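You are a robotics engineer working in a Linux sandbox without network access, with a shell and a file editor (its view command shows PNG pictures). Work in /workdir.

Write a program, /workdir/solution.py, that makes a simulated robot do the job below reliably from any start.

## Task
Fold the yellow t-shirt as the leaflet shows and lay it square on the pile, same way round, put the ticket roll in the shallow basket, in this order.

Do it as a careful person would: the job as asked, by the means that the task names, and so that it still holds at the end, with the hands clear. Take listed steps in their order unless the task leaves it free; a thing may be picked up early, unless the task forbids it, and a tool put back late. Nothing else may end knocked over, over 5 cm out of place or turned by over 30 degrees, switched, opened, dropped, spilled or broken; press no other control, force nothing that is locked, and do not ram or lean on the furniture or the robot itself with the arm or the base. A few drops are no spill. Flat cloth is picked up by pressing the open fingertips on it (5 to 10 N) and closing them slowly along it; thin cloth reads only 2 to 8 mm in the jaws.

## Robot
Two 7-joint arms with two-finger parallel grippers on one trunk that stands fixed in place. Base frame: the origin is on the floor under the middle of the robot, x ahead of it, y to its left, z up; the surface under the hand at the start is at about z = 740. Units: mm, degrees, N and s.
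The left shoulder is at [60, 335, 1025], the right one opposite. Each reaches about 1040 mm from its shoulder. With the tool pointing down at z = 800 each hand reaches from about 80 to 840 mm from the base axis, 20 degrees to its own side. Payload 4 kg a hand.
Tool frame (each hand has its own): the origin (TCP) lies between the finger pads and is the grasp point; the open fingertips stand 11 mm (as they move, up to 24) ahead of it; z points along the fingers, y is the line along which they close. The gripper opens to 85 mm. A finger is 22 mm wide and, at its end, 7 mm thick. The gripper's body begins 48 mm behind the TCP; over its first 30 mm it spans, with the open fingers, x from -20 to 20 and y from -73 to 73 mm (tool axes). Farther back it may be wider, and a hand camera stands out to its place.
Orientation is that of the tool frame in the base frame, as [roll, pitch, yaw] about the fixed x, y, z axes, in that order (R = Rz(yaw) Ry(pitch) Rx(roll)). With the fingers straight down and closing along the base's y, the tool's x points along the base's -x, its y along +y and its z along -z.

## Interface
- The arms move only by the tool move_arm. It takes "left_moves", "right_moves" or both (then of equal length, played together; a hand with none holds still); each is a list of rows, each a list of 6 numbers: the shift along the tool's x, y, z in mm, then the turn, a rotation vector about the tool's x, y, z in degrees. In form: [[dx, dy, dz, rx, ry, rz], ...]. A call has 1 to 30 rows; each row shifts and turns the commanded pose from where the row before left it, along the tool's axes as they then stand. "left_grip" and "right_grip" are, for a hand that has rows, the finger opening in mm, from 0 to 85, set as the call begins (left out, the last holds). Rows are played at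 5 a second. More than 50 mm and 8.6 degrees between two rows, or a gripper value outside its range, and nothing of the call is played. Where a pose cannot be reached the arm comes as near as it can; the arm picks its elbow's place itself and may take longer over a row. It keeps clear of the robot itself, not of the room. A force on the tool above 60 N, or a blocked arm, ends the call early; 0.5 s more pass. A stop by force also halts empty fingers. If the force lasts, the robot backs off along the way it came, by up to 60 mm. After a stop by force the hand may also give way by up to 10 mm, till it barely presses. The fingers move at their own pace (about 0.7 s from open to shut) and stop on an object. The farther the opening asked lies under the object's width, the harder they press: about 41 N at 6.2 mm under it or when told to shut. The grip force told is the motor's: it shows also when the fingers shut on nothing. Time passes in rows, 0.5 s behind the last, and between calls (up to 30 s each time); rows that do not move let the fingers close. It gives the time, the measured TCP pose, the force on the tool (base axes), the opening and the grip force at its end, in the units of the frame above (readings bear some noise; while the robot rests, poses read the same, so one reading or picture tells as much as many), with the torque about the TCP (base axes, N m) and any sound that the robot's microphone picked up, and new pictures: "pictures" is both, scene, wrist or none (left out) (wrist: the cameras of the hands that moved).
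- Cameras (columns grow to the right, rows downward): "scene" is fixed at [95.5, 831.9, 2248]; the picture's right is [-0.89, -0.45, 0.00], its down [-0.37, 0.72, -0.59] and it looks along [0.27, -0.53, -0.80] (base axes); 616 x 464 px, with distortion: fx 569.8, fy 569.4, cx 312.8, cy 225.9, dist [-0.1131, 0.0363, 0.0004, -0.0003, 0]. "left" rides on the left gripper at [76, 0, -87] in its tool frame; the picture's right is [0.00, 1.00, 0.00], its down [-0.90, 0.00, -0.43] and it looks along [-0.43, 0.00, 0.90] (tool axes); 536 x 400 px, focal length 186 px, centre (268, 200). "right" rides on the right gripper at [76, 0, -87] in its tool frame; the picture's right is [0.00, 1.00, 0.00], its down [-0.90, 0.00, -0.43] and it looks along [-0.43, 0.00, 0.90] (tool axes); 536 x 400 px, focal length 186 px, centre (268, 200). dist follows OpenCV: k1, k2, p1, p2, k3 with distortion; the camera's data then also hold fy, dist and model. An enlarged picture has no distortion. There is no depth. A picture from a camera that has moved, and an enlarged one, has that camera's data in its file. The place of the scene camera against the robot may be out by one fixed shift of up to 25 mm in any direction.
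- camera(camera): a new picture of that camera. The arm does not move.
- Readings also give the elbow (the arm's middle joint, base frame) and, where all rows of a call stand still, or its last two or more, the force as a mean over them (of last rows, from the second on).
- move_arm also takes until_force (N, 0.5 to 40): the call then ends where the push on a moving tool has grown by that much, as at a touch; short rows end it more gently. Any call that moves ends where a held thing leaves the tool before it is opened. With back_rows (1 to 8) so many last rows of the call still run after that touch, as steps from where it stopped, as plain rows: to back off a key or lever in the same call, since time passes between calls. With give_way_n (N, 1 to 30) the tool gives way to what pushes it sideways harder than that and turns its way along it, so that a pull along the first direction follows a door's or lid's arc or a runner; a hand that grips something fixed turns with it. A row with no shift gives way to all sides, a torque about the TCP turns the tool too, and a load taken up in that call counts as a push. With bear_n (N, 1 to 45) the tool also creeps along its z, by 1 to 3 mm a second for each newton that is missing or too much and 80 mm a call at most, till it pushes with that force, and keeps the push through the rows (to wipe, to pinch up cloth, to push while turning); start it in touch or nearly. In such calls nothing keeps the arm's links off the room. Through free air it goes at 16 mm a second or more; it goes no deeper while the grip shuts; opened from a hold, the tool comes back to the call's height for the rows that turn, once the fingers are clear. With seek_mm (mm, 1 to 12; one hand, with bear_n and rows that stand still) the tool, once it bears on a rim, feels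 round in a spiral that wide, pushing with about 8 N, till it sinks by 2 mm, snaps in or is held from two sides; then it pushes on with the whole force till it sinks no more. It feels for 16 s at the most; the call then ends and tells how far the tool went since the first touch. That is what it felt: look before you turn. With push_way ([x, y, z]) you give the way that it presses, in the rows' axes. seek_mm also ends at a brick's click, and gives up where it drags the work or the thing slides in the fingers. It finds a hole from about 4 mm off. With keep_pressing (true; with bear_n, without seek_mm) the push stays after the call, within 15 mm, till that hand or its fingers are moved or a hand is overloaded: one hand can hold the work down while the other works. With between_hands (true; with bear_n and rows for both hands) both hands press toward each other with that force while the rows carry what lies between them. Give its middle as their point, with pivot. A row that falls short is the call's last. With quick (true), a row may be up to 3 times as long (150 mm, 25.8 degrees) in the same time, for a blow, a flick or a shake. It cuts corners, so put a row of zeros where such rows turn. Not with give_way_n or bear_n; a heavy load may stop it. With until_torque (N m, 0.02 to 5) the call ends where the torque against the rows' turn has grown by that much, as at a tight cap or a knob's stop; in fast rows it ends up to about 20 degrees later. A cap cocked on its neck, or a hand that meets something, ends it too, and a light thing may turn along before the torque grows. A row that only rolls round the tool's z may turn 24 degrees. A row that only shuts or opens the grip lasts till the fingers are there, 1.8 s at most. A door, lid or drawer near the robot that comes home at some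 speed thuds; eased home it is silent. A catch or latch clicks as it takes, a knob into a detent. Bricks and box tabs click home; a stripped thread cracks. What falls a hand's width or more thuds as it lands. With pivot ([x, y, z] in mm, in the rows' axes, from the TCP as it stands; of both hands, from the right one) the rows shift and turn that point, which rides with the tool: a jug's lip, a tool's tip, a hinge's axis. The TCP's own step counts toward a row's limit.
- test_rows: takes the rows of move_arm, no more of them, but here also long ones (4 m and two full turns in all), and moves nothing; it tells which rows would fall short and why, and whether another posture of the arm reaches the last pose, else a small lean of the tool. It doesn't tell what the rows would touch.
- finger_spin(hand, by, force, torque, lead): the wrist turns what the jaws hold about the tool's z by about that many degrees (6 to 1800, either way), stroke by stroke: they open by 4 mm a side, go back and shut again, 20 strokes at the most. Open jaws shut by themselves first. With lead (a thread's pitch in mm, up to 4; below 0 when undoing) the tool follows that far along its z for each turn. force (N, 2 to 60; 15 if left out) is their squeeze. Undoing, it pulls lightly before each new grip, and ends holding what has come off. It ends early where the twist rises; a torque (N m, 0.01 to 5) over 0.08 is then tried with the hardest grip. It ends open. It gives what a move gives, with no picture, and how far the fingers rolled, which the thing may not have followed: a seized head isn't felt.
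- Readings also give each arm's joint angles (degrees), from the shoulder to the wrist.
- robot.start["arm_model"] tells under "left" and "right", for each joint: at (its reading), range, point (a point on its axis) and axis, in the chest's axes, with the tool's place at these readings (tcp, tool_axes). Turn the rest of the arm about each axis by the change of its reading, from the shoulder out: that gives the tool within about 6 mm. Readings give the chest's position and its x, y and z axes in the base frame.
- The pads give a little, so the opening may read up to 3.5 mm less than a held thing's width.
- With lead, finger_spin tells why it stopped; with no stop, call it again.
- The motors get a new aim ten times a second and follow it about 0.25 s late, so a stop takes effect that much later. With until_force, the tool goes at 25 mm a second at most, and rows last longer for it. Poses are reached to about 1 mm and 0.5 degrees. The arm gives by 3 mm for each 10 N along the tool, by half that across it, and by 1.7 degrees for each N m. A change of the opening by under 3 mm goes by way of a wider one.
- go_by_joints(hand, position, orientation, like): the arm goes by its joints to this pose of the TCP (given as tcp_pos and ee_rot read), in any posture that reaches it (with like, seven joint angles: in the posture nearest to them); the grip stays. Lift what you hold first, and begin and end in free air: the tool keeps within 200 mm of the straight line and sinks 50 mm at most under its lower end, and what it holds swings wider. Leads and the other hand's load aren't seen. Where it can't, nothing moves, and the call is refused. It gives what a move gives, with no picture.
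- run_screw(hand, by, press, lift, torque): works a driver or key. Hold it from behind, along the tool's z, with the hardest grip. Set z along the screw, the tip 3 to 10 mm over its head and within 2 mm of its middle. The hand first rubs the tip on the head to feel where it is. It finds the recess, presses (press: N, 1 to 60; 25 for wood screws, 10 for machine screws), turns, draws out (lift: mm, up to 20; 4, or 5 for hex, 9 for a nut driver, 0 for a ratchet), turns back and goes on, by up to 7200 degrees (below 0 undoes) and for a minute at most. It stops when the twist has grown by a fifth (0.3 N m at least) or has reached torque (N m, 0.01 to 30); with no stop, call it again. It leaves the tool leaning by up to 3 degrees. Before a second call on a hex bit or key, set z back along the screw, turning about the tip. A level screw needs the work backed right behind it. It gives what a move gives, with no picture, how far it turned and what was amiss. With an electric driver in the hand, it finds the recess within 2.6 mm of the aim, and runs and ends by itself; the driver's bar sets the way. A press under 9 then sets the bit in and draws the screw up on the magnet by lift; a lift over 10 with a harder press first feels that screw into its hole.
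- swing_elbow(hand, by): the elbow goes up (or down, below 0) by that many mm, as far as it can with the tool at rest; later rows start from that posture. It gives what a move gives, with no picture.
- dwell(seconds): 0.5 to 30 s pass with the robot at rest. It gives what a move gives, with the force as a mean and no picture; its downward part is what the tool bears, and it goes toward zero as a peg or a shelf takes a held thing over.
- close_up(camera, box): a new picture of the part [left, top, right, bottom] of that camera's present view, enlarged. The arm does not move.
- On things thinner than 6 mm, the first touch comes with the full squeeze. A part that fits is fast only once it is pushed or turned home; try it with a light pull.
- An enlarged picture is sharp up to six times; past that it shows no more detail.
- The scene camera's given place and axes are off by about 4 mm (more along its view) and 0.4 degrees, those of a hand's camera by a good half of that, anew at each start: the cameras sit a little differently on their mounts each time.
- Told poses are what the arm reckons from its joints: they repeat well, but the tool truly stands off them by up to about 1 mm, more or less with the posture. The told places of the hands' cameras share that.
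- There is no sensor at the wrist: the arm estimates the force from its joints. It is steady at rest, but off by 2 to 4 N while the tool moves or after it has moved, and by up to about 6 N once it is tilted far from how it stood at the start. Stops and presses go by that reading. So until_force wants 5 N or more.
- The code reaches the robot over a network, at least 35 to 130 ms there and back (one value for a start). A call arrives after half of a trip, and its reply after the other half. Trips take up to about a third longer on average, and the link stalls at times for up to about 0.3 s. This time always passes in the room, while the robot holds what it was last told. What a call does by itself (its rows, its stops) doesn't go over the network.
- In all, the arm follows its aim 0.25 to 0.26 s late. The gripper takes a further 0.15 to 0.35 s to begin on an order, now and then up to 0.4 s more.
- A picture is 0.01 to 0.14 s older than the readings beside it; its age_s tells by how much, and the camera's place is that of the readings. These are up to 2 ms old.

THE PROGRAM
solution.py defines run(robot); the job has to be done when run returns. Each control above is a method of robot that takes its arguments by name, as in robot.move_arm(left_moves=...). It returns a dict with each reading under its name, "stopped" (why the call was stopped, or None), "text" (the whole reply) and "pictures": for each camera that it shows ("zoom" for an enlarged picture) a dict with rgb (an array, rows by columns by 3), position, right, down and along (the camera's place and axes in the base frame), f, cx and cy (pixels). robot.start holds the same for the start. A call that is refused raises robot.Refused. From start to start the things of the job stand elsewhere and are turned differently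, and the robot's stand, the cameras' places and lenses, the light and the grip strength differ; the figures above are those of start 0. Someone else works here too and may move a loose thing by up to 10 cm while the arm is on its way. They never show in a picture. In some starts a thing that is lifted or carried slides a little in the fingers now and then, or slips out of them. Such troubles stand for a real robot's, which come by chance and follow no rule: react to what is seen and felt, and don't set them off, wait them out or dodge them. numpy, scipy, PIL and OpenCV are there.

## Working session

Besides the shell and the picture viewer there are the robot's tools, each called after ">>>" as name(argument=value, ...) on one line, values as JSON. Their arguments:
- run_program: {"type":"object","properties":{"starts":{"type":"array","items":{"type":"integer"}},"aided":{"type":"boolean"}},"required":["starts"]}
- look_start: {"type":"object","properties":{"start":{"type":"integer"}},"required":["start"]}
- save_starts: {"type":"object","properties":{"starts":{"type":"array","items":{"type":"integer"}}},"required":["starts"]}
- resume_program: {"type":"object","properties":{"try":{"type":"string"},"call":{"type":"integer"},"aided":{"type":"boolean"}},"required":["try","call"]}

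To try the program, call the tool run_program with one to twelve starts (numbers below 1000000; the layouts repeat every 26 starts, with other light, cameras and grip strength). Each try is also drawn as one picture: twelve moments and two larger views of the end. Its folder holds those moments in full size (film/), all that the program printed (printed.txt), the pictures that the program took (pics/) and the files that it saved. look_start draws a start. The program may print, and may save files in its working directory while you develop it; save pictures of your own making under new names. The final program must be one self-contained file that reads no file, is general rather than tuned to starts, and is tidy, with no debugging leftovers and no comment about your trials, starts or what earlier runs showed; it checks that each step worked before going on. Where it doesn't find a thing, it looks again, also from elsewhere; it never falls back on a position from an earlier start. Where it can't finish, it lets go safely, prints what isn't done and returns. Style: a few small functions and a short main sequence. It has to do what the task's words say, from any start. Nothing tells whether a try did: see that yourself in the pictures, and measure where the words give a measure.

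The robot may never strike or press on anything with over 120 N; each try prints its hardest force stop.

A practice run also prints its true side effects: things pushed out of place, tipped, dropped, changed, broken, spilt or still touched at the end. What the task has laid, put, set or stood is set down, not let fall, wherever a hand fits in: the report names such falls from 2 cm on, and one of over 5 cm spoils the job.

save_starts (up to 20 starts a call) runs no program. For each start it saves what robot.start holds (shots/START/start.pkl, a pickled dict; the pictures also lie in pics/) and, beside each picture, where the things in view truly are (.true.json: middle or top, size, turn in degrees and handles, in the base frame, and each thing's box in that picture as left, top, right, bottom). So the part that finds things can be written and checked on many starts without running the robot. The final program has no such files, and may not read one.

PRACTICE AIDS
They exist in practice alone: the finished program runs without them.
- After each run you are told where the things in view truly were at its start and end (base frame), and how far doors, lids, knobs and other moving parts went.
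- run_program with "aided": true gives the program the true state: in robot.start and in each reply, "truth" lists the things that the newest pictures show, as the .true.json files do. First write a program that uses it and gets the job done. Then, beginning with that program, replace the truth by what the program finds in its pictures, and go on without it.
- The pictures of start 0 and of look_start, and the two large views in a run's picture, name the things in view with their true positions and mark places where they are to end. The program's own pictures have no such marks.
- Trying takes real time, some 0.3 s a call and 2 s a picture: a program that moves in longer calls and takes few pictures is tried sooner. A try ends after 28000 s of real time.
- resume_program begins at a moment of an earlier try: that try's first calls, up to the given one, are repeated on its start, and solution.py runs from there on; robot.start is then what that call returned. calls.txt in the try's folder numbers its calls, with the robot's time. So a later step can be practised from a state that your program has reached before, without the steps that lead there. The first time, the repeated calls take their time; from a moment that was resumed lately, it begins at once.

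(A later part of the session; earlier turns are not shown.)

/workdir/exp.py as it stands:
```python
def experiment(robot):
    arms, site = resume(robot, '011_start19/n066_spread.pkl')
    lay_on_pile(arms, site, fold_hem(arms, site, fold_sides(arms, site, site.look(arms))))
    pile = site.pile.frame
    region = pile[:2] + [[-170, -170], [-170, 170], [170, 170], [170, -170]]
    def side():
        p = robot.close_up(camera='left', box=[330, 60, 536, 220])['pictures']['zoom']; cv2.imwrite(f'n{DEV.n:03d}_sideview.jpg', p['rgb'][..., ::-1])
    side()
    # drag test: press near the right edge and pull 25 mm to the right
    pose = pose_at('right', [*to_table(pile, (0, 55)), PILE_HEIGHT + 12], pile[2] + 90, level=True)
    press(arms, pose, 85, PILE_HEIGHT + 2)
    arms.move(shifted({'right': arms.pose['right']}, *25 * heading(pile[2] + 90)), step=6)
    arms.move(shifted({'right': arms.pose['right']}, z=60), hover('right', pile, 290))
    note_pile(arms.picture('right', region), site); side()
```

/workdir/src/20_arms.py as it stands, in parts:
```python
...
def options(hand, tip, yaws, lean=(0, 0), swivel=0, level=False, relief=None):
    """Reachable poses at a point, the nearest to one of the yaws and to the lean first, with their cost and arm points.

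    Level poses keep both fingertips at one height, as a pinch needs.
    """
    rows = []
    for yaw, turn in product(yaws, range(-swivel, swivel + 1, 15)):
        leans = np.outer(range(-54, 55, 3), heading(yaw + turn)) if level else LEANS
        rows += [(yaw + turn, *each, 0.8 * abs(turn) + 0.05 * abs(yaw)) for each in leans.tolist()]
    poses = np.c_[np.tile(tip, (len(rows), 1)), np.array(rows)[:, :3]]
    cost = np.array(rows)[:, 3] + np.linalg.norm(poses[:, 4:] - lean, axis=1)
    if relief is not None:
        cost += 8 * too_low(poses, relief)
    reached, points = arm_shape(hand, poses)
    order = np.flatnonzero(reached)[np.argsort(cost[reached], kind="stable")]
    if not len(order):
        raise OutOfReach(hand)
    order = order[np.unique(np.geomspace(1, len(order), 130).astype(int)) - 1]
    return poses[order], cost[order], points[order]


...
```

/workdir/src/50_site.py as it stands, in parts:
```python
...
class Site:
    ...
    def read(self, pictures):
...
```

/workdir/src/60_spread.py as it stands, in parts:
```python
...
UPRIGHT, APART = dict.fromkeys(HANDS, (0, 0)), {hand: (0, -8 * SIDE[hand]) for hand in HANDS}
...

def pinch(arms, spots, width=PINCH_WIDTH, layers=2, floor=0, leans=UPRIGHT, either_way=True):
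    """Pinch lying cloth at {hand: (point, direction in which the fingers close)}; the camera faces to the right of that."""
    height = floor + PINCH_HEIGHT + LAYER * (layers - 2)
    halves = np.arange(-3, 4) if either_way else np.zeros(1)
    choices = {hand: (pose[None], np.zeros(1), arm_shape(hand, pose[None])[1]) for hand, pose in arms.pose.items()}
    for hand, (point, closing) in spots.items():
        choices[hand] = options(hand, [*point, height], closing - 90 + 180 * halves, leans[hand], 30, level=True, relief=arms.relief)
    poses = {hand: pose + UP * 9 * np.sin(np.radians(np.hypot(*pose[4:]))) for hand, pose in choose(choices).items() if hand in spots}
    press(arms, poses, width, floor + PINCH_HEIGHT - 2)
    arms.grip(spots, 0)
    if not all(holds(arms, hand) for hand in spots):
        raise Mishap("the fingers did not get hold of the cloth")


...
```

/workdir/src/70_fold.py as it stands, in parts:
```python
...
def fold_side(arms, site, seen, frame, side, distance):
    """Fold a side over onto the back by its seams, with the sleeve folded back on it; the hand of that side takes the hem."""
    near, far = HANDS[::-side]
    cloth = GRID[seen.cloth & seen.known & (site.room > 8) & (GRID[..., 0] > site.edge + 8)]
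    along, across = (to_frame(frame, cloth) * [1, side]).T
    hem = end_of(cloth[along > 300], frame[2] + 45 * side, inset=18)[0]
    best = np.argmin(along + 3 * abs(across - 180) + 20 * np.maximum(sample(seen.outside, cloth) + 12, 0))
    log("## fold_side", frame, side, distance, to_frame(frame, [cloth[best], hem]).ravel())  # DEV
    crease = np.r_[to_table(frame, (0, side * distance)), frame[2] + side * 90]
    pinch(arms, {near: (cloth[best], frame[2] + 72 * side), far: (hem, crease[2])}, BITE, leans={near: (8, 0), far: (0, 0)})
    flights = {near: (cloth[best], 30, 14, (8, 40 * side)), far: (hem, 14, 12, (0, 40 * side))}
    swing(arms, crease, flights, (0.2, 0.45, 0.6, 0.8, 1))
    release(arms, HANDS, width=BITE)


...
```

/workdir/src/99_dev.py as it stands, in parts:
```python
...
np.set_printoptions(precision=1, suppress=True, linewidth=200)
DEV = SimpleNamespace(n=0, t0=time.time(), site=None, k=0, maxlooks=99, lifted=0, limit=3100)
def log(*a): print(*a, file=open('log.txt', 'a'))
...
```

```bash
cd /workdir && cat src/30_plan.py src/40_shirt.py src/50_site.py src/80_roll.py
```

```text
# ---------------------------------------------------------------- plans of the table

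CELL = 2.0
ORIGIN = np.array([150.0, -1000.0])
GRID = ORIGIN + CELL * np.stack(np.meshgrid(np.arange(450), np.arange(1000)), -1)
FINGERS_IN_VIEW = 0.13


def project(picture, points, lowest):
    """Pixel columns and rows of points; -1 for those behind the camera or too low in the picture."""
    axes = np.transpose([picture["right"], picture["down"], picture["along"]])
    x, y, depth = np.moveaxis((points - picture["position"]) @ axes, -1, 0)
    seen = (depth > 1) & (y < lowest * depth)
    scale = picture["f"] / np.maximum(depth, 1)
    return np.where(seen, [x * scale + picture["cx"] - 0.5, y * scale + picture["cy"] - 0.5], -1).astype(np.float32)


def plan(picture, height, lowest=FINGERS_IN_VIEW):
    """The picture redrawn on the level plane at this height over the table, sorted by colour."""
    points = np.dstack([GRID, np.full(GRID.shape[:2], TABLE + height)])
    smooth = cv2.GaussianBlur(np.ascontiguousarray(picture["rgb"]), (0, 0), 0.7)
    columns, rows = project(picture, points, lowest)
    seen = (columns >= 0) & (columns <= smooth.shape[1] - 1) & (rows >= 0) & (rows <= smooth.shape[0] - 1)
    rgb = cv2.remap(smooth, columns, rows, cv2.INTER_LINEAR) * seen[..., None]
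    grey = rgb.min(2) > 0.6 * rgb.max(2)
    white = np.percentile(rgb[grey][::7], 75, axis=0) if grey.sum() > 500 else np.full(3, 180)
    red, green, blue = np.moveaxis(rgb * (180 / white).astype(np.float32), -1, 0)
    return SimpleNamespace(
        rgb=rgb, seen=seen, grey=grey,
        yellow=(blue < 0.66 * green - 2) & (green > 0.6 * red) & (red > 0.9 * green),
        blue=(blue > 1.45 * red + 4) & (blue > 1.2 * green),
        pink=(red > 1.27 * green + 5) & (blue > 0.97 * green) & (green > 0.2 * red))


def cells(points):
    return np.round((np.asarray(points) - ORIGIN) / CELL).astype(np.int32)


def sample(image, points):
    index = np.clip(cells(points), 0, np.array(image.shape[1::-1]) - 1)
    return image[index[..., 1], index[..., 0]]


def draw(polygon):
    return cv2.fillPoly(np.zeros(GRID.shape[:2], np.uint8), [cells(polygon)], 1) > 0


def distance_to(mask):
    return CELL * np.minimum(cv2.distanceTransform((~mask).astype(np.uint8), cv2.DIST_L2, 5), 1e4)


def outside_of(mask):
    """The distance to a mask's rim, negative within it."""
    return distance_to(mask) - distance_to(~mask)


def grow(mask, by):
    return distance_to(mask) <= by if by >= 0 else distance_to(~mask) > -by


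def area(mask):
    return np.count_nonzero(mask) * CELL ** 2


def blobs(mask, least):
    """The patches of a mask with their holes filled, largest first."""
    contours, _ = cv2.findContours(mask.astype(np.uint8), cv2.RETR_EXTERNAL, cv2.CHAIN_APPROX_SIMPLE)
    large = [c for c in contours if cv2.contourArea(c) * CELL ** 2 >= least]
    return [draw(ORIGIN + CELL * c[:, 0]) for c in sorted(large, key=cv2.contourArea, reverse=True)]


def box_round(mask):
    """The smallest rectangle round a mask: its frame, along the longer side, and its size."""
    centre, size, angle = cv2.minAreaRect(GRID[mask].astype(np.float32))
    return SimpleNamespace(frame=np.array([*centre, wrap(angle + 90 * (size[0] < size[1]), 180)]),
                           size=np.array([max(size), min(size)]) + CELL / 2)


def corners_of(box, margin=0):
    return to_table(box.frame, (box.size / 2 + margin) * [[1, 1], [1, -1], [-1, -1], [-1, 1]])


# ---------------------------------------------------------------- the things on the table

BASKET_SIZE, BASKET_HEIGHT, BASKET_FLOOR = np.array([236, 206]), 60, 4
PILE_SIZE, PILE_HEIGHT = np.array([220, 182]), 42
ROLL_WIDTH, ROLL_HEIGHT = 52, 30
LEAFLET_WIDTH, LEAFLET_HEIGHT, LEAFLET_SLOPE = 430, 275, 1.38
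ICON_HEIGHT, ICON_PITCH, ICON_TO_FOOT = 68, 133, 44


def find_basket(picture):
    view = plan(picture, BASKET_HEIGHT)
    for blob in blobs(grow(grow(view.blue | view.yellow, 4), -4), 30000):
        if area(blob & view.blue) > 12000:
            box = box_round(grow(grow(blob & view.blue, -2), 2))
            if np.all(abs(box.size - BASKET_SIZE - 15) < 35) and area(blob) > 0.8 * box.size.prod():
                return SimpleNamespace(frame=box.frame, size=BASKET_SIZE + 4)
    return None


def find_pile(picture):
    """The pile, with its frame pointing from the collar to the fold, as the lollipop's stick does."""
    view = plan(picture, PILE_HEIGHT - 6)
    for blob in blobs(grow(grow(view.yellow, 4), -4), 28000):
        box = box_round(blob)
        if np.all(abs(box.size - PILE_SIZE - 6) < 22) and area(blob & view.pink) > 200:
            printed = grow(blob, -8) & ~view.yellow
            stick = GRID[printed] - GRID[blob & view.pink].mean(0)
            stick = stick[np.linalg.norm(stick, axis=1) > 42].sum(0)
            box.frame[2] += 180 * (stick @ heading(box.frame[2]) <= 0)
            return box
    return None


def find_roll(picture):
    view = plan(picture, ROLL_HEIGHT - 4)
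    for blob in blobs(view.pink, 1100):
        box = box_round(blob)
        if 36 < box.size[1] < 64 and box.size[0] < 90 and area(blob & view.pink) > 0.5 * box.size.prod():
            around = grow(blob, 16) & ~grow(blob, 6)
            if view.seen[around].all() and np.mean((view.grey | view.blue)[around]) > 0.5:
                return box
    return None


def find_leaflet(picture):
    """The frame of the leaflet's foot, pointing into the leaflet, from its lower row of drawings."""
    marks = [GRID[blob].mean(0) for blob in blobs(plan(picture, ICON_HEIGHT).yellow, 1200) if area(blob) < 9000]
    for right, middle, left in combinations(sorted(marks, key=lambda mark: mark[1]), 3):
        if abs(np.linalg.norm(left - right) - 2 * ICON_PITCH) < 20 and np.linalg.norm(left + right - 2 * middle) < 30:
            angle = angle_of(left - right) - 90
            return np.array([*((left + middle + right) / 3 - ICON_TO_FOOT * heading(angle)), angle])
    return None


def find_edge(picture, y):
    """The x of the table's front edge: where the darker floor gives way to the table top."""
    view = plan(picture, 0)
    rows = abs(GRID[:, 0, 1] - y) < 100
    light = np.log(np.median(view.rgb[rows, :, 0], axis=0) + 1.0)
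    seen = view.seen[rows].all(0)
    step = (light[4:] - light[:-4]) * (seen[4:] & seen[:-4] & (GRID[0, 4:, 0] < 520))
    edges = np.flatnonzero(step > 0.18)
    return GRID[0, edges[-1], 0] + 2 * CELL if len(edges) else None


def find_lobes(cloth):
    """The ends that stick out of a heap, largest first: the middle of each and the way it points."""
    core = grow(grow(cloth, -45), 45)
    centre = GRID[cloth].mean(0)
    middles = [GRID[lobe].mean(0) for lobe in blobs(cloth & ~grow(core, 5), 150)]
    return [(middle, angle_of(middle - centre)) for middle in middles] + [(centre, 0.0)]


# ---------------------------------------------------------------- the shirt's shape
# Points of the shirt are (along, across), from the middle of the collar toward the hem.

LENGTH, HALF_BODY = 430, 156
HALF_OUTLINE = np.array([(18, 0), (14, 32), (0, 55), (39, 135), (96, 230), (184, 192), (178, 157), (LENGTH, HALF_BODY)])
MIDDLE = np.array([210.0, 0.0])


def dotted(corners):
    return np.vstack([np.linspace(a, b, int(np.linalg.norm(np.subtract(b, a)) // 12) + 1, endpoint=False)
                      for a, b in zip(corners, corners[1:])])


OUTLINE = dotted(np.vstack([HALF_OUTLINE, HALF_OUTLINE[::-1] * [1, -1]]))
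BODY = OUTLINE[(OUTLINE[:, 0] < 45) | (OUTLINE[:, 0] > 200)]


def misfit(seen, frame, points):
    """How far points of the outline lie from the rim of the cloth, as far as that can be seen."""
    points = to_table(frame, points)
    return np.sqrt(np.where(sample(seen.known, points), np.minimum(sample(seen.outside, points) ** 2, 400), 50).mean())


def fit(seen, frame, points):
    """Shift and turn a frame until these points of the outline lie on the rim. Gives the misfit and the frame."""
    best, pivot = misfit(seen, frame, points), points.mean(0)
    for size in (12, 6, 3, 1.5, 0.7):
        for _ in range(12):
            trials = frame + np.vstack([np.eye(3), -np.eye(3)]) * size * [1, 1, 0.4]
            trials[:, :2] += to_table(frame, pivot) - [to_table(trial, pivot) for trial in trials]
            misfits = [misfit(seen, trial, points) for trial in trials]
            if min(misfits) >= best:
                break
            best, frame = min(misfits), trials[np.argmin(misfits)]
    return best, frame


def rim_of(cloth):
    """Points 4 mm apart round the cloth, anticlockwise."""
    contour = cv2.findContours(cloth.astype(np.uint8), cv2.RETR_EXTERNAL, cv2.CHAIN_APPROX_NONE)[0][0]
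    corners = ORIGIN + CELL * cv2.approxPolyDP(contour, 0.9, True)[::-1, 0]
    run = np.r_[0, np.cumsum(np.linalg.norm(np.roll(corners, -1, 0) - corners, axis=1))]
    return np.transpose([np.interp(np.arange(0, run[-1], 4), run[:-1], axis, period=run[-1]) for axis in corners.T])


def square_in(cloth, facing):
    """The rectangle that folded cloth fills, pointing about this way, and how far the rim strays out of it and into it."""
    rim = rim_of(cloth)
    chords = (np.roll(rim, 10, 0) - rim) @ [1, 1j]
    frame = np.r_[0, 0, facing + wrap(np.angle(np.sum(chords ** 4), deg=True) / 4 - facing, 90)]
    low, high = np.percentile(to_frame(frame, GRID[cloth]), [5, 95], axis=0)
    frame[:2], size = to_table(frame, (low + high) / 2), (high - low) / 0.9
    strays = (abs(to_frame(frame, rim)) - size / 2).max(1)
    return SimpleNamespace(frame=frame, size=size, cloth=cloth, bulge=strays.max(), dent=-strays.min())


def straightness(points):
    """The direction of a run of points and how far they stray from a straight line."""
    direction = angle_of(points[-4:].mean(0) - points[:4].mean(0))
    return direction, to_frame(np.r_[0, 0, direction], points)[:, 1].std()


def find_hem(cloth):
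    """The part of the rim most like the hem: two square corners between straight edges, and how much is amiss."""
    rim = rim_of(cloth)
    turn = wrap(angle_of((np.roll(rim, -8, 0) - rim).T) - angle_of((rim - np.roll(rim, 8, 0)).T))
    hems = [SimpleNamespace(amiss=np.inf)]
    for first, last in permutations(np.flatnonzero((turn > 45) & (turn == maximum_filter1d(turn, 9, mode="wrap"))), 2):
        count, path = (last - first) % len(rim), np.roll(rim, -first, 0)
        if 60 < count < 90 and len(rim) > count + 80:
            (down, along, up), strays = np.transpose([straightness(run) for run in (path[-38:-3], path[3:count - 2], path[count + 3:count + 38])])
            skews = wrap(along - down - 90), wrap(up - along - 90)
            amiss = strays.sum() + abs(np.linalg.norm(path[count] - path[0]) - 298) / 6 + (abs(sum(skews)) + max(np.abs(skews))) / 5
            facing = wrap(along - 90 + (skews[1] - skews[0]) / 4)
            frame = np.r_[(path[0] + path[count]) / 2 - LENGTH * heading(facing), facing]
            hems.append(SimpleNamespace(amiss=amiss, frame=frame, corners={1: path[count], -1: path[0]}))
    DEV.hems = sorted(round(float(hem.amiss), 1) for hem in hems)  # DEV
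    return min(hems, key=lambda hem: hem.amiss)


def lies_open(seen, frame):
    """Whether the cloth fills the shirt's outline in this frame, with something of each sleeve out at the side."""
    outline = draw(to_table(frame, OUTLINE))
    bare, spare = outline & seen.known & (seen.outside > 8), seen.cloth & seen.known & ~grow(outline, 10)
    sleeves = to_table(frame, [(95, 180), (95, -180)])
    log("## open", area(bare), area(spare), sample(seen.outside, sleeves))  # DEV
    return area(bare) < 8000 and area(spare) < 4000 and not sample(bare, sleeves).any()

# ---------------------------------------------------------------- looking round

VIEW_HEIGHT = 350


def hover(hand, place, height=VIEW_HEIGHT, ahead=0):
    """The pose from which a hand's camera looks down on a place."""
    return choose({hand: options(hand, [place[0] - 65, place[1], height], [0], (ahead, 0))})


def search(arms, hand, find, name, near):
    """Look for a thing from over a place, then from elsewhere until it shows."""
    for x, y, ahead in [(0, 0, 6), (60, 0, 25), (0, 220, 10), (0, -220, 10), (60, 220, 30), (60, -220, 30), (0, 400 * SIDE[hand], 10)]:
        arms.stand(hover(hand, np.add(near, [x, y]), ahead=ahead))
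        if (found := find(arms.picture(hand))) is not None:
            return found
    raise Trouble(f"the {name} was not found")


def locate(arms, hand, find, name, box):
    """Measure a thing from straight above, following it if it is no longer where it was."""
    for _ in range(4):
        place = box.frame[:2]
        arms.stand(hover(hand, place, 290))
        picture = arms.picture(hand, place + [[-170, -170], [-170, 170], [170, 170], [170, -170]])
        found = find(picture)
        box = found or search(arms, hand, find, name, place)
        box.picture = picture
        if found and np.linalg.norm(box.frame[:2] - place) < 40:
            break
    return box


class Site:
    """The table as seen: what stands on it, and the free place where the shirt is spread out."""

    def __init__(self, arms):
        near = {hand: np.array([470, 335 * SIDE[hand]]) for hand in HANDS}
        arms.stand({**hover("left", near["left"], ahead=6), **hover("right", near["right"], ahead=6)})
        self.basket = search(arms, "left", find_basket, "basket", near["left"])
        self.pile = locate(arms, "right", find_pile, "pile", search(arms, "right", find_pile, "pile", near["right"]))
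        middle = (self.basket.frame[:2] + self.pile.frame[:2]) / 2
        hand = "left" if middle[1] > 0 else "right"
        self.edge = search(arms, hand, lambda picture: find_edge(picture, middle[1]), "table's edge", middle - [50, 0])
        self.leaflet = search(arms, hand, find_leaflet, "leaflet", middle + [90, 0])
        self.roll = find_roll(arms.picture(hand))
        self.update()

    def update(self):
        taken = to_frame(self.leaflet, GRID)[..., 0] > 0
        taken |= (self.relief() > 0) | (GRID[..., 1] > self.basket.frame[1]) | (GRID[..., 1] < self.pile.frame[1])
        self.room = outside_of(taken)
        self.spread = min(self.placings(range(-90, 100, 6), range(-24, 25, 4)), key=self.crowding)
        self.centre = to_table(self.spread, MIDDLE)

    def relief(self, without=()):
        """A plan of the heights that the hands must stay above."""
        depth, across = np.moveaxis(to_frame(self.leaflet, GRID), -1, 0)
        heights = np.where((depth > 0) & (abs(across) < LEAFLET_WIDTH / 2), np.minimum(LEAFLET_SLOPE * depth, LEAFLET_HEIGHT), -50)
        for thing, height in (self.roll, ROLL_HEIGHT), (self.pile, PILE_HEIGHT), (self.basket, BASKET_HEIGHT):
            if thing and not any(thing is other for other in without):
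                heights[draw(corners_of(thing, 3))] = height + 8
        return heights

    def placings(self, depths, angles):
        return [np.array([self.edge + depth, y, angle]) for depth in depths for angle in angles
                for y in np.arange(self.pile.frame[1] + 220, self.basket.frame[1] - 220, 10)]

    def crowding(self, frame):
        """How badly the shirt would lie in this frame: against things, over the edge or far to one side."""
        outline = to_table(frame, OUTLINE)
        hem = to_table(frame, [(LENGTH, HALF_BODY), (LENGTH, -HALF_BODY)])
        return (np.sum(np.maximum(22 - sample(self.room, outline), 0) ** 2)
                + 8 * np.sum(np.maximum(35 - sample(self.room, hem), 0) ** 2)
                + 0.4 * np.sum(np.maximum(self.edge + 15 - outline[:, 0], 0) ** 2)
                + 6 * frame[2] ** 2 + 2 * abs(frame[1]) + max(abs(frame[1]) - 180, 0) ** 2 + frame[0])

    def look(self, arms):
        """The shirt on the table as the cameras of the free hands see it."""
        hands = [hand for hand in HANDS if not holds(arms, hand)]
        ahead = (self.centre[0] - 470) / 9
        arms.stand({hand: hover(hand, (530, self.centre[1] + 170 * SIDE[hand]), 385, ahead)[hand] for hand in hands})
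        region = [(x, self.centre[1] + y) for x in (self.edge - 40, self.centre[0] + 280) for y in (-310, 310)]
        return self.read([arms.picture(hand, region) for hand in hands])

    def read(self, pictures):
        views = [plan(picture, 4) for picture in pictures]
        pile = draw(corners_of(self.pile, 16))
        known = (views[0].seen | views[-1].seen) & ~pile & (to_frame(self.leaflet, GRID)[..., 0] < 12)
        cloth = known & np.all([view.yellow | view.pink | ~view.seen for view in views], 0)
        if self.roll:
            cloth &= ~(draw(corners_of(self.roll, 15)) & (views[0].pink | views[-1].pink))
        patches = blobs(grow(grow(grow(cloth, -3), 9), -6), 8000)
        free = (self.room > 28) & (GRID[..., 0] > self.edge + 8)
        cloth = max(patches, key=lambda patch: area(patch & free), default=~free)
        if area(cloth & free) < 3000:
            raise NotOnTable("the shirt does not lie free on the table")
        DEV.seen = dict(views=views, pictures=pictures)  # DEV
        return SimpleNamespace(cloth=cloth, free=GRID[cloth & free], hem=find_hem(cloth), outside=outside_of(cloth),
                               known=known & (GRID[..., 0] > self.edge), face_up=max(area(cloth & view.pink) for view in views) > 1000)


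# ---------------------------------------------------------------- handling cloth

# ---------------------------------------------------------------- the ticket roll

ROLL_GRASP_HEIGHT = 10


def reaching(hand, point, lean):
    """A pose with the finger pads round a roll at this point, leaning by so much, if possible away from the shoulder."""
    for swivel in (0, 15, -15, 30, -30, 45, -45, 60, -60):
        yaw = angle_of(point - SHOULDER[hand][:2]) + swivel
        pose = {hand: np.r_[point + 12 * np.sin(np.radians(lean)) * heading(yaw), ROLL_GRASP_HEIGHT, yaw, lean * heading(yaw)]}
        if arm_shape(hand, np.array([pose[hand], raised(pose, 100)[hand]]))[0].all():
            return pose
    return None


def route(site):
    """The hand that takes the roll to the basket, and its poses at the roll, halfway and at the basket."""
    roll, basket = site.roll.frame[:2], site.basket.frame[:2]
    halfway = np.array([site.centre[0] + 40, 0.75 * roll[1] + 0.25 * basket[1]])
    for lean in range(24, 58, 3):
        for hand in HANDS[::-1]:
            if all(poses := [reaching(hand, point, lean) for point in (roll, halfway, basket)]):
                return hand, poses
    raise Trouble("no hand reaches both the ticket roll and the basket")


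def set_down(arms, place):
    """Lower the roll until it touches. False if it met something higher up than the table or the basket's floor."""
    arms.move(shifted(place, z=-3), step=5, until_force=6)
    return all(arms.pose[hand][2] < pose[2] + 14 for hand, pose in place.items())


def move_roll(arms, hand, grasp, halfway, place):
    """Carry the roll low over the table and set it down in the basket, or halfway if the basket's rim is in the way."""
    def held():
        return abs(arms.width(hand) - ROLL_WIDTH) < 6

    arms.move(raised(grasp, 110), shifted(grasp, z=30), opening=80)
    if arms.move(grasp, step=5, until_force=8):
        arms.grip([hand], ROLL_WIDTH - 8)
    if held() and arms.move(shifted(grasp, z=20), *[raised(pose, 85) for pose in (grasp, halfway, place)], shifted(place, z=70)):
        if not set_down(arms, place) and held():
            arms.move(raised(place, 85), raised(halfway, 85))
            set_down(arms, halfway)
    elif held():
        set_down(arms, shifted({hand: arms.pose[hand]}, z=ROLL_GRASP_HEIGHT - arms.pose[hand][2]))
    arms.grip([hand], 80)
    arms.move(shifted({hand: arms.pose[hand]}, z=35), raised({hand: arms.pose[hand]}, 100))


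def put_roll_away(arms, site):
    """Put the roll in the basket, looking afresh each time, until it is seen lying there."""
    for _ in range(6):
        site.roll = site.roll or search(arms, "right", find_roll, "ticket roll", site.pile.frame[:2] + [150, 0])
        hand = route(site)[0]
        other = OTHER[hand]
        arms.stand(hover(other, (430, 620 * SIDE[other])))
        site.basket = locate(arms, hand, find_basket, "basket", site.basket)
        if (inside := find_roll(site.basket.picture)) and np.all(abs(to_frame(site.basket.frame, inside.frame[:2])) < BASKET_SIZE / 2):
            return
        site.roll = locate(arms, hand, find_roll, "ticket roll", site.roll)
        log("## roll", site.roll.frame, site.roll.size)  # DEV
        arms.relief = site.relief(without=[site.roll, site.basket])
        if route(site)[0] == hand:
            move_roll(arms, hand, *route(site)[1])
    raise Trouble("the ticket roll could not be put in the basket")


# ---------------------------------------------------------------- the job
```

```bash
cd /workdir && cat dev/mock.py mockall.sh lg sm build.sh; ./lg /tmp/mocklog9.txt 66 73
```

```text
"""Kinematic mock: real arm model, ideal shirt drawn as flat polygons. usage: mock.py start [...]"""
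import sys,os,json,time; sys.path[:0]=['/workdir','/workdir/dev']
import numpy as np,cv2,kin,solution as S
from scipy.spatial.transform import Rotation as Rot
from scipy.spatial.distance import cdist
LAY={0:((460,148,-102),(451,-505,196),(785,-459),290,(654,-108,-10)),1:((486,384,-90),(489,-315,188),(735,-332),290,(750,60,6)),
5:((523,93,-121),(541,-553,210),(743,-547),340,(800,-200,0)),6:((629,359,-117),(582,-335,183),(780,-265),390,(844,78,12)),8:((540,227,-89),(481,-388,215),(705,-381),290,(756,-95,5)),
9:((459,107,-97),(458,-502,168),(563,-680),290,(750,-190,-10)),12:((627,152,-55),(570,-680,190),(779,-462),390,(860,-230,0)),15:((399,735,-106),(392,-100,188),(719,-46),240,(642,391,-5)),
17:((464,391,-108),(430,-425,180),(617,-170),290,(711,90,2)),18:((488,194,-112),(435,-590,184),(756,-443),290,(729,-166,2)),19:((481,459,-99),(464,-292,157),(748,-164),290,(713,166,16)),21:((454,466,-62),(441,-305,186),(634,-263),290,(672,111,2))}
def rect(f,a,b): return S.to_table(np.array(f,float),np.array([[1,1],[1,-1],[-1,-1],[-1,1]])*[a/2,b/2])
def disc(c,r): return np.array([c+r*S.heading(a) for a in range(0,360,20)])
class Mock(kin.Dry):
    def __init__(s,i):
        s.L=LAY[i]; s.shirt=None; s.gap=1e9; s.bad=[]; s.roll=np.array(s.L[2],float); s.extra=[]; super().__init__(i)
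        for h in S.HANDS: s.start['pictures'][h]=s.render(h)
    def read(s,text=''):
        d=super().read(text); pts=[]
        for h,a in s.arm.items():
            d[h+'_ft_force']=[0,0,0]
        if len(s.bad)>1: raise StopIteration
        if text: s.bad.append(text.strip()+f'@{S.DEV.n+1}')
        return d
    def move_arm(s,**k):
        hs=[h for h in S.HANDS if h+'_moves' in k]; n=len(k[hs[0]+'_moves']); assert 0<n<=30
        for h in hs:
            r=np.array(k[h+'_moves']); q=3 if k.get('quick') else 1; assert len(r)==n and np.linalg.norm(r[:,:3],axis=1).max()<=50*q and np.linalg.norm(r[:,3:],axis=1).max()<=8.6*q,(np.linalg.norm(r[:,:3],axis=1).max(),np.linalg.norm(r[:,3:],axis=1).max())
        json.dumps(k)
        for i in range(n):
            d=super().move_arm(**{**k,**{h+'_moves':k[h+'_moves'][i:i+1] for h in hs}}); s.t-=.7
            pts=[]
            for h,a in s.arm.items():
                p,R,P,_=a.fk(a.q); t=p+24*R[:,2]
                pts.append([t-b*R[:,2] for b in(15,70,130,200,270,334)]+[t-115*R[:,2]+75*R[:,0],t-185*R[:,2]+55*R[:,0]]+[P[5]+f*(P[3]-P[5]) for f in(.25,.5,.75,1)]+[P[3]+f*(P[1]-P[3]) for f in(.2,.4,.6)])
            g=(cdist(*pts)-S.GIRTH-S.GIRTH[:,None]).min()
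            if g<s.gap: s.gap=g; s.gapat=S.DEV.n+1
            if d['text']: break
            if 'until_force' in k and len(hs)==2 and np.linalg.norm(np.subtract(d['left_tcp_pos'],d['right_tcp_pos']))>s.taut: d['stopped']='force'; break
        s.t+=.7
        return d
    def render(s,h,box=None):
        a=s.arm[h]; p,R,_,_=a.fk(a.q); c=dict(position=p+R@[76,0,-87],right=R[:,1],down=R@[-.9025,0,-.4307],along=R@[-.4307,0,.9025],f=185.6,cx=268.,cy=200.)
        if box:
            assert box[2]>box[0]+8 and box[3]>box[1]+8
            k=min(536/(box[2]-box[0]),400/(box[3]-box[1])); c.update(f=185.6*k,cx=268+k*(268-(box[0]+box[2])/2),cy=200+k*(200-(box[1]+box[3])/2))
        im=np.full((400,536,3),80,'u1')
        def poly(P,z,col):
            d=np.c_[P,np.full(len(P),740+z)]-c['position']; w=np.maximum(d@c['along'],20)
            cv2.fillPoly(im,[(np.c_[d@c['right']/w*c['f']+c['cx']-.5,d@c['down']/w*c['f']+c['cy']-.5]*16).astype('i4')],col,shift=4)
        B,P,r,e,l=s.L; Y=(180,140,30); K=(200,90,120)
        for x in range(e+50,e+700,100):
            for y in range(int(P[1])-250,B[1]+200,100): poly(rect((x,y,0),100,100),0,(180,178,170))
        for y in(-133,0,133): poly(rect(np.r_[S.to_table(np.array(l,float),(44,y)),l[2]],60,50),68,Y)
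        poly(rect(B,236,206),60,(40,70,130)); poly(disc(s.roll,26),26,K)
        for f,z in [(P,36)]+s.extra:
            poly(rect(f,218,180),z,Y); poly(disc(S.to_table(np.array(f,float),(18,0)),30),z,K); poly(rect(np.r_[S.to_table(np.array(f,float),(65,0)),f[2]],30,8),z,(220,220,220))
        if s.shirt is None: poly(disc(np.array(B[:2]),65),20,Y); poly(disc(S.to_table(np.array(B,float),(-75,-12)),22),20,Y)
        else:
            for q in s.shirt: poly(np.maximum(q,[e,-9999]),4,Y)
        c['rgb']=im; return c
    def camera(s,camera): return {**s.read(),'pictures':{camera:s.render(camera)}}
    def close_up(s,camera,box): return {**s.read(),'pictures':{'zoom':s.render(camera,box)}}
os.makedirs('/tmp/mock'+os.environ.get('M',''),exist_ok=True); os.chdir('/tmp/mock'+os.environ.get('M',''))
orig={}
def after(name,fn):
    if not hasattr(S,name): return
    f=orig.setdefault(name,getattr(S,name))
    def g(*a,**k): r=f(*a,**k); fn(*a,**k); return r
    setattr(S,name,g)
for i in map(int,sys.argv[1:] or LAY):
    os.system('rm -f log.txt n*.png n*.pkl'); m=Mock(i); S.DEV.n=S.DEV.k=0; m.stage=0; m.taut=490
    exec(open('/workdir/dev/mockhooks.py').read())
    t=time.process_time(); S.run(m); os.system(f'cp log.txt /tmp/mocklog{i}.txt'); print(i,'calls',S.DEV.n,'time',round(m.t),'gap',round(m.gap),'@',m.gapat,m.bad,'spread',S.DEV.site.spread,'cpu',round(time.process_time()-t))
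#!/bin/bash
cd /workdir; export OMP_NUM_THREADS=1 OPENBLAS_NUM_THREADS=1
(M=b python3 dev/mock.py 0 1 5 6 8 9 & python3 dev/mock.py 12 15 17 18 19 21; wait) 2>&1 | cut -c1-300 | tail -30
#!/bin/bash
# lg run|file from to [width]
f=/workdir/runs/$1/log.txt; [ -f "$1" ] && f=$1
awk -v a=$2 -v b=$3 '/^[0-9]+ /{n=$1} n>=a&&n<=b' $f | head -70 | sed 's/array//g; s/np.float[0-9]*//g; s/  */ /g; s/\[ /[/g; s/the force on the tool//; s/\.0\([],]\)/\1/g; s/, /,/g; s/!! stops so far.*//; s/[a-z_]*>\([a-z_]*>[a-z_]*\)/\1/; s/F\[0 0 0\]//g' | cut -c1-${4:-190}
#!/bin/bash
# sm RUN [width]: summary of events
for d in /workdir/runs/$1*; do echo "== ${d##*_}"; grep -e '^## n' -e '^## open' -e MISHAP -e '!! ' -e Error -e '^## slid' $d/log.txt | grep -v -e 'as much as was asked' -e 'stops so far' -e '_bare' | sed "s/array//g; s/np.float[0-9]*//g; s/area [0-9.]*//; s/[(){}']//g; s/  */ /g; s/\[ /[/g; s/ *, */,/g; s/^## //; s/^\([0-9]*\) \[[0-9|.]*\] \([a-z_>]*\) .*!!/\1 \2/; s/\([0-9][0-9][0-9]\)\.[0-9]*/\1/g; s/\(\.[0-9]\)[0-9]*/\1/g; s/hand out of reach,approached as far as the arm can://; s/hem: \([0-9.inf]*\),[^]]*\]/hem \1/" | cut -c1-${2:-130}; done
#!/bin/bash
# ./build.sh [exp.py]  -> dev build ; ./build.sh final -> clean build
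cd /workdir
if [ "$1" = final ]; then cat src/[1-8]*.py src/90_main.py | grep -v '# DEV$' > solution.py
else cat src/*.py $1 > solution.py; fi
python3 -m py_compile solution.py
66 [80|103.8] release>grip l[681 -219 776][-10 36 0]  w32.0 r[355 -195 779][-58 0 45]  w32.0 
67 [80|105.1] fold_side>release l[650 -219 870][-10 36 0]  w32.0 r[341 -216 871][-58 0 45]  w32.0 
68 [80|107.8] look>stand l[464 -64 1149][0 3 -3]  w85.0 r[464 -405 1149][0 3 0]  w85.0 
## n070_side area 103764.0 {'fit': ((-2.384),([278. ,-202. ,-9.8]))}
## fold_side [278. -202. -9.8] -1 94.19204078339831 [79.6 -179.1 416.1 -142.4]
71 [80|111.3] pinch>press l[316 -388 786][-22 25 -10]  w32.0 r[655 -412 786][-10 21 -4]  w32.0 
72 [80|112.4] pinch>press l[316 -388 764][-22 25 -10]  w32.0 r[655 -412 764][-10 21 -4]  w32.0 
73 [80|113.3] pinch>press l[316 -388 761][-22 25 -10]  w32.0 r[655 -412 761][-10 21 -4]  w32.0 
```

```bash
cd /workdir && cat dev/ed.py && python3 - <<'E'
import sys; sys.path.insert(0,'dev')
import re
def sub(f,a,b):
    s=open('src/'+f).read(); assert s.count(a)==1,(f,a,s.count(a)); open('src/'+f,'w').write(s.replace(a,b))
sub('20_arms.py',"0.8 * abs(turn) + 0.05 * abs(yaw))","turn ** 2 / 40 + 0.05 * abs(yaw))")
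sub('60_spread.py',"leans[hand], 30, level=True, relief=arms.relief)","leans[hand], 75, level=True, relief=arms.relief)")
E
./build.sh && time ./mockall.sh
```

```text
def sub(f,a,b,n=1):
    f='/workdir/src/'+f if '/' not in f else f
    s=open(f).read(); assert a in s,(f,a); open(f,'w').write(s.replace(a,b) if n==0 else s.replace(a,b,n))
def cut(f,a,b,new):
    f='/workdir/src/'+f if '/' not in f else f
    s=open(f).read(); i=s.index(a); j=s.index(b,i+1) if b else len(s); open(f,'w').write(s[:i]+new+s[j:])
0 calls 137 time 216 gap 28 @ 68 [] spread [ 208.  -144.9   -4. ] cpu 10
1 calls 133 time 211 gap 4 @ 59 [] spread [292.    4.8   4. ] cpu 10
5 calls 139 time 220 gap -24 @ 71 [] spread [ 338.  -243.1    0. ] cpu 10
6 calls 135 time 215 gap 12 @ 59 [] spread [388. -15.   8.] cpu 10
8 calls 131 time 206 gap 10 @ 67 [] spread [280.  -87.7   4. ] cpu 9
9 calls 137 time 219 gap 26 @ 71 [] spread [ 280.  -191.8  -12. ] cpu 10
12 calls 141 time 224 gap -26 @ 72 [] spread [ 394. -190.    0.] cpu 11
15 calls 135 time 214 gap 35 @ 105 [] spread [188.  229.7  -4. ] cpu 15
17 calls 136 time 216 gap 5 @ 69 [] spread [268. -85.   0.] cpu 13
18 calls 136 time 218 gap 27 @ 108 [] spread [ 274.  -190.2    0. ] cpu 12
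19 calls 135 time 214 gap 21 @ 59 [] spread [286.  18.  16.] cpu 13
21 calls 131 time 207 gap 15 @ 57 [] spread [232.   24.8   0. ] cpu 12
real	1m15.857s
user	2m10.041s
sys	0m5.875s
```

```bash
cd /workdir && for a in "5 68 77" "12 69 74" "9 71 77" "1 56 59" "17 66 69"; do set -- $a; echo "== $1"; ./lg /tmp/mocklog$1.txt $2 $3; done
```

```text
== 5
71 [27|112.8] pinch>press l[396 -396 783][-28 42 -23]  w32.0 r[750 -373 784][-1 0 0]  w32.0 
72 [27|113.9] pinch>press l[396 -396 761][-28 42 -23]  w32.0 r[750 -373 762][-1 0 0]  w32.0 
73 [27|114.8] pinch>press l[396 -396 758][-28 42 -23]  w32.0 r[750 -373 760][-1 0 0]  w32.0 
74 [27|115.7] pinch>press l[396 -396 755][-28 42 -23]  w32.0 r[750 -373 760][-1 0 0]  w32.0 
75 [27|116.6] pinch>press l[396 -396 753][-28 42 -23]  w32.0 r[750 -373 760][-1 0 0]  w32.0 
76 [27|117.7] pinch>grip l[396 -396 753][-28 42 -23]  w4 r[750 -373 760][-1 0 0]  w4 
77 [28|120.4] swing>carry l[412 -247 775][-28 9 -39]  w4 r[749 -278 774][-1 6 -39]  w4 
== 12
69 [8|109.2] look>stand l[459 -20 1148][0 15 0]  w85.0 r[459 -360 1148][0 15 0]  w85.0 
## n071_side area 108888.0 {'fit': ((-4.308),([392.6,-172.6,-0.3]))}
## fold_side [392.6 -172.6 -0.3] -1 95.15380025791708 [78.3 -179. 417.4 -142.6]
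72 [8|112.5] pinch>press l[452 -348 782][-12 50 -11]  w32.0 r[804 -317 785][0 12 0]  w32.0 
73 [8|113.6] pinch>press l[452 -348 760][-12 50 -11]  w32.0 r[804 -317 763][0 12 0]  w32.0 
74 [8|114.5] pinch>press l[452 -348 757][-12 50 -11]  w32.0 r[804 -317 761][0 12 0]  w32.0 
== 9
71 [57|110.7] pinch>press l[329 -385 786][68 -7 -17]  w32.0 r[664 -413 784][-10 0 0]  w32.0 
72 [57|111.8] pinch>press l[329 -385 764][68 -7 -17]  w32.0 r[664 -413 762][-10 0 0]  w32.0 
73 [57|112.7] pinch>press l[329 -385 761][68 -7 -17]  w32.0 r[664 -413 760][-10 0 0]  w32.0 
74 [57|113.6] pinch>press l[329 -385 759][68 -7 -17]  w32.0 r[664 -413 760][-10 0 0]  w32.0 
75 [57|114.7] pinch>grip l[329 -385 759][68 -7 -17]  w4 r[664 -413 760][-10 0 0]  w4 
76 [57|117.4] swing>carry l[346 -239 775][68 9 -39]  w4 r[678 -317 774][-10 0 -39]  w4 
77 [57|118.5] release>grip l[346 -239 781][68 9 -39]  w32.0 r[678 -317 782][-10 0 -39]  w32.0 
== 1
56 [16|90.4] look>stand l[464 189 1149][0 3 0]  w85.0 r[464 -151 1149][0 3 0]  w85.0 
## n058_spread area 142000.0 {'hem': ((2.979),([285.4,8.1,5. ])),'fit': ((6.896),([293.1,-7. ,6.7]))}
## open 744.0 184.0 [-32. -28.4]
## fold_side [293.1 -7. 6.7] 1 93.0 [70.3 180. 415.2 145.8]
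59 [16|93.9] pinch>press l[689 186 784][7 0 0]  w32.0 r[341 180 784][-11 3 -1]  w32.0 
== 17
66 [35|106.8] look>stand l[465 85 1149][0 0 0]  w85.0 r[465 -255 1149][0 0 0]  w85.0 
## n068_side area 107248.0 {'fit': ((-3.074),([268.5,-101.5,3.7]))}
## fold_side [268.5 -101.5 3.7] -1 94.53707465619311 [78. -179.9 415.7 -141.7]
69 [35|110.3] pinch>press l[359 -276 784][22 -3 -1]  w32.0 r[690 -216 785][4 6 0]  w32.0 
```

```bash
cd /workdir && python3 - <<'E'
import sys; sys.path.insert(0,'dev')
from ed import *
sub('20_arms.py',"turn ** 2 / 40 + 0.05 * abs(yaw))","0.8 * abs(turn) + 0.05 * abs(yaw))")
sub('60_spread.py',"leans[hand], 75, level=True, relief=arms.relief)","leans[hand], swivel, level=True, relief=arms.relief)")
sub('60_spread.py',"leans=UPRIGHT, either_way=True):","leans=UPRIGHT, swivel=30, either_way=True):")
sub('70_fold.py',"leans={near: (8, 0), far: (0, 0)})","leans={near: (0, 0), far: (0, 0)}, swivel=75)")
sub('70_fold.py',"leans={near: (0, 0), far: (0, 0)}, swivel=75)","swivel=75)")
E
./build.sh && ./mockall.sh; for i in 0 1 5 6 8 9 12 15 17 18 19 21; do echo -n "$i "; grep -A1 '## fold_side' /tmp/mocklog$i.txt | grep press | sed 's/.*press//; s/F\[0 0 0\] w32.0//g; s/  */ /g' | tr '\n' '|'; echo; done
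```

```text
0 calls 137 time 216 gap 28 @ 68 [] spread [ 208.  -144.9   -4. ] cpu 15
1 calls 133 time 211 gap 7 @ 59 [] spread [292.    4.8   4. ] cpu 15
5 calls 138 time 220 gap 34 @ 76 [] spread [ 338.  -243.1    0. ] cpu 12
6 calls 135 time 215 gap 15 @ 59 [] spread [388. -15.   8.] cpu 12
8 calls 131 time 206 gap 8 @ 67 [] spread [280.  -87.7   4. ] cpu 13
9 calls 137 time 220 gap 34 @ 71 [] spread [ 280.  -191.8  -12. ] cpu 12
12 calls 136 time 220 gap 11 @ 61 [] spread [ 394. -190.    0.] cpu 15
15 calls 136 time 215 gap 35 @ 106 [] spread [188.  229.7  -4. ] cpu 14
17 calls 136 time 216 gap 2 @ 69 [] spread [268. -85.   0.] cpu 15
18 calls 136 time 218 gap 27 @ 108 [] spread [ 274.  -190.2    0. ] cpu 13
19 calls 136 time 213 gap 29 @ 59 [] spread [286.  18.  16.] cpu 12
21 calls 131 time 207 gap 15 @ 57 [] spread [232.   24.8   0. ] cpu 13
0  l[626 -22 784][-1 0 0] r[298 21 785][-19 9 -3] | l[ 305 -336 785][32 -8 -5] r[ 596 -306 784][-1 0 0] |
1  l[689 186 784][7 0 0] r[342 180 784][-11 0 0] | l[ 394 -178 784][25 0 0] r[ 719 -100 785][ 7 12 1] |
5  l[738 -91 786][-1 24 -1] r[409 -43 786][-4 21 -2] | l[ 415 -393 786][ 77 -6 -26] r[ 750 -373 784][-1 0 0] |
6  l[768 193 785][10 9 2] r[428 164 784][-8 0 0] | l[ 506 -179 786][ 58 -14 -23] r[818 -93 786][25 16 8] |
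8  l[678 94 784][7 0 0] r[332 88 784][-11 0 0] | l[ 382 -270 784][25 0 0] r[ 707 -193 785][ 7 12 1] |
9  l[ 703 -127 786][-10 21 -4] r[382 -42 786][-73 -4 14] | l[ 329 -385 786][ 68 -7 -17] r[ 664 -413 784][-10 0 0] |
12  l[791 -37 785][ 0 30 0] r[464 9 786][-18 20 -7] | l[ 462 -348 786][-27 19 -10] r[ 800 -317 786][ 0 24 0] |
15  l[607 354 784][-5 0 0] r[289 412 785][-53 -18 24] | l[252 62 784][13 0 0] r[588 72 784][-5 0 0] |
17  l[677 67 784][4 0 0] r[330 84 784][-14 0 0] | l[ 359 -276 784][22 -3 -1] r[ 690 -216 785][4 6 0] |
18  l[681 -37 785][-1 6 0] r[352 6 784][-19 0 0] | l[ 356 -346 786][ 48 -14 -16] r[ 687 -319 784][0 0 0] |
19  l[637 278 784][20 0 0] r[302 198 784][2 0 0] | l[ 435 -128 784][ 52 -24 -31] r[727 7 785][19 9 3] |
21  l[641 177 784][3 0 0] r[303 196 784][-15 -3 1] | l[ 320 -162 784][20 0 0] r[ 653 -110 784][2 3 0] |
```

```bash
cd /workdir && sed -i 's/limit=3100/limit=3500/' src/99_dev.py && ./build.sh && cp -r src /tmp/src_v4
```

```text
(no output)
```

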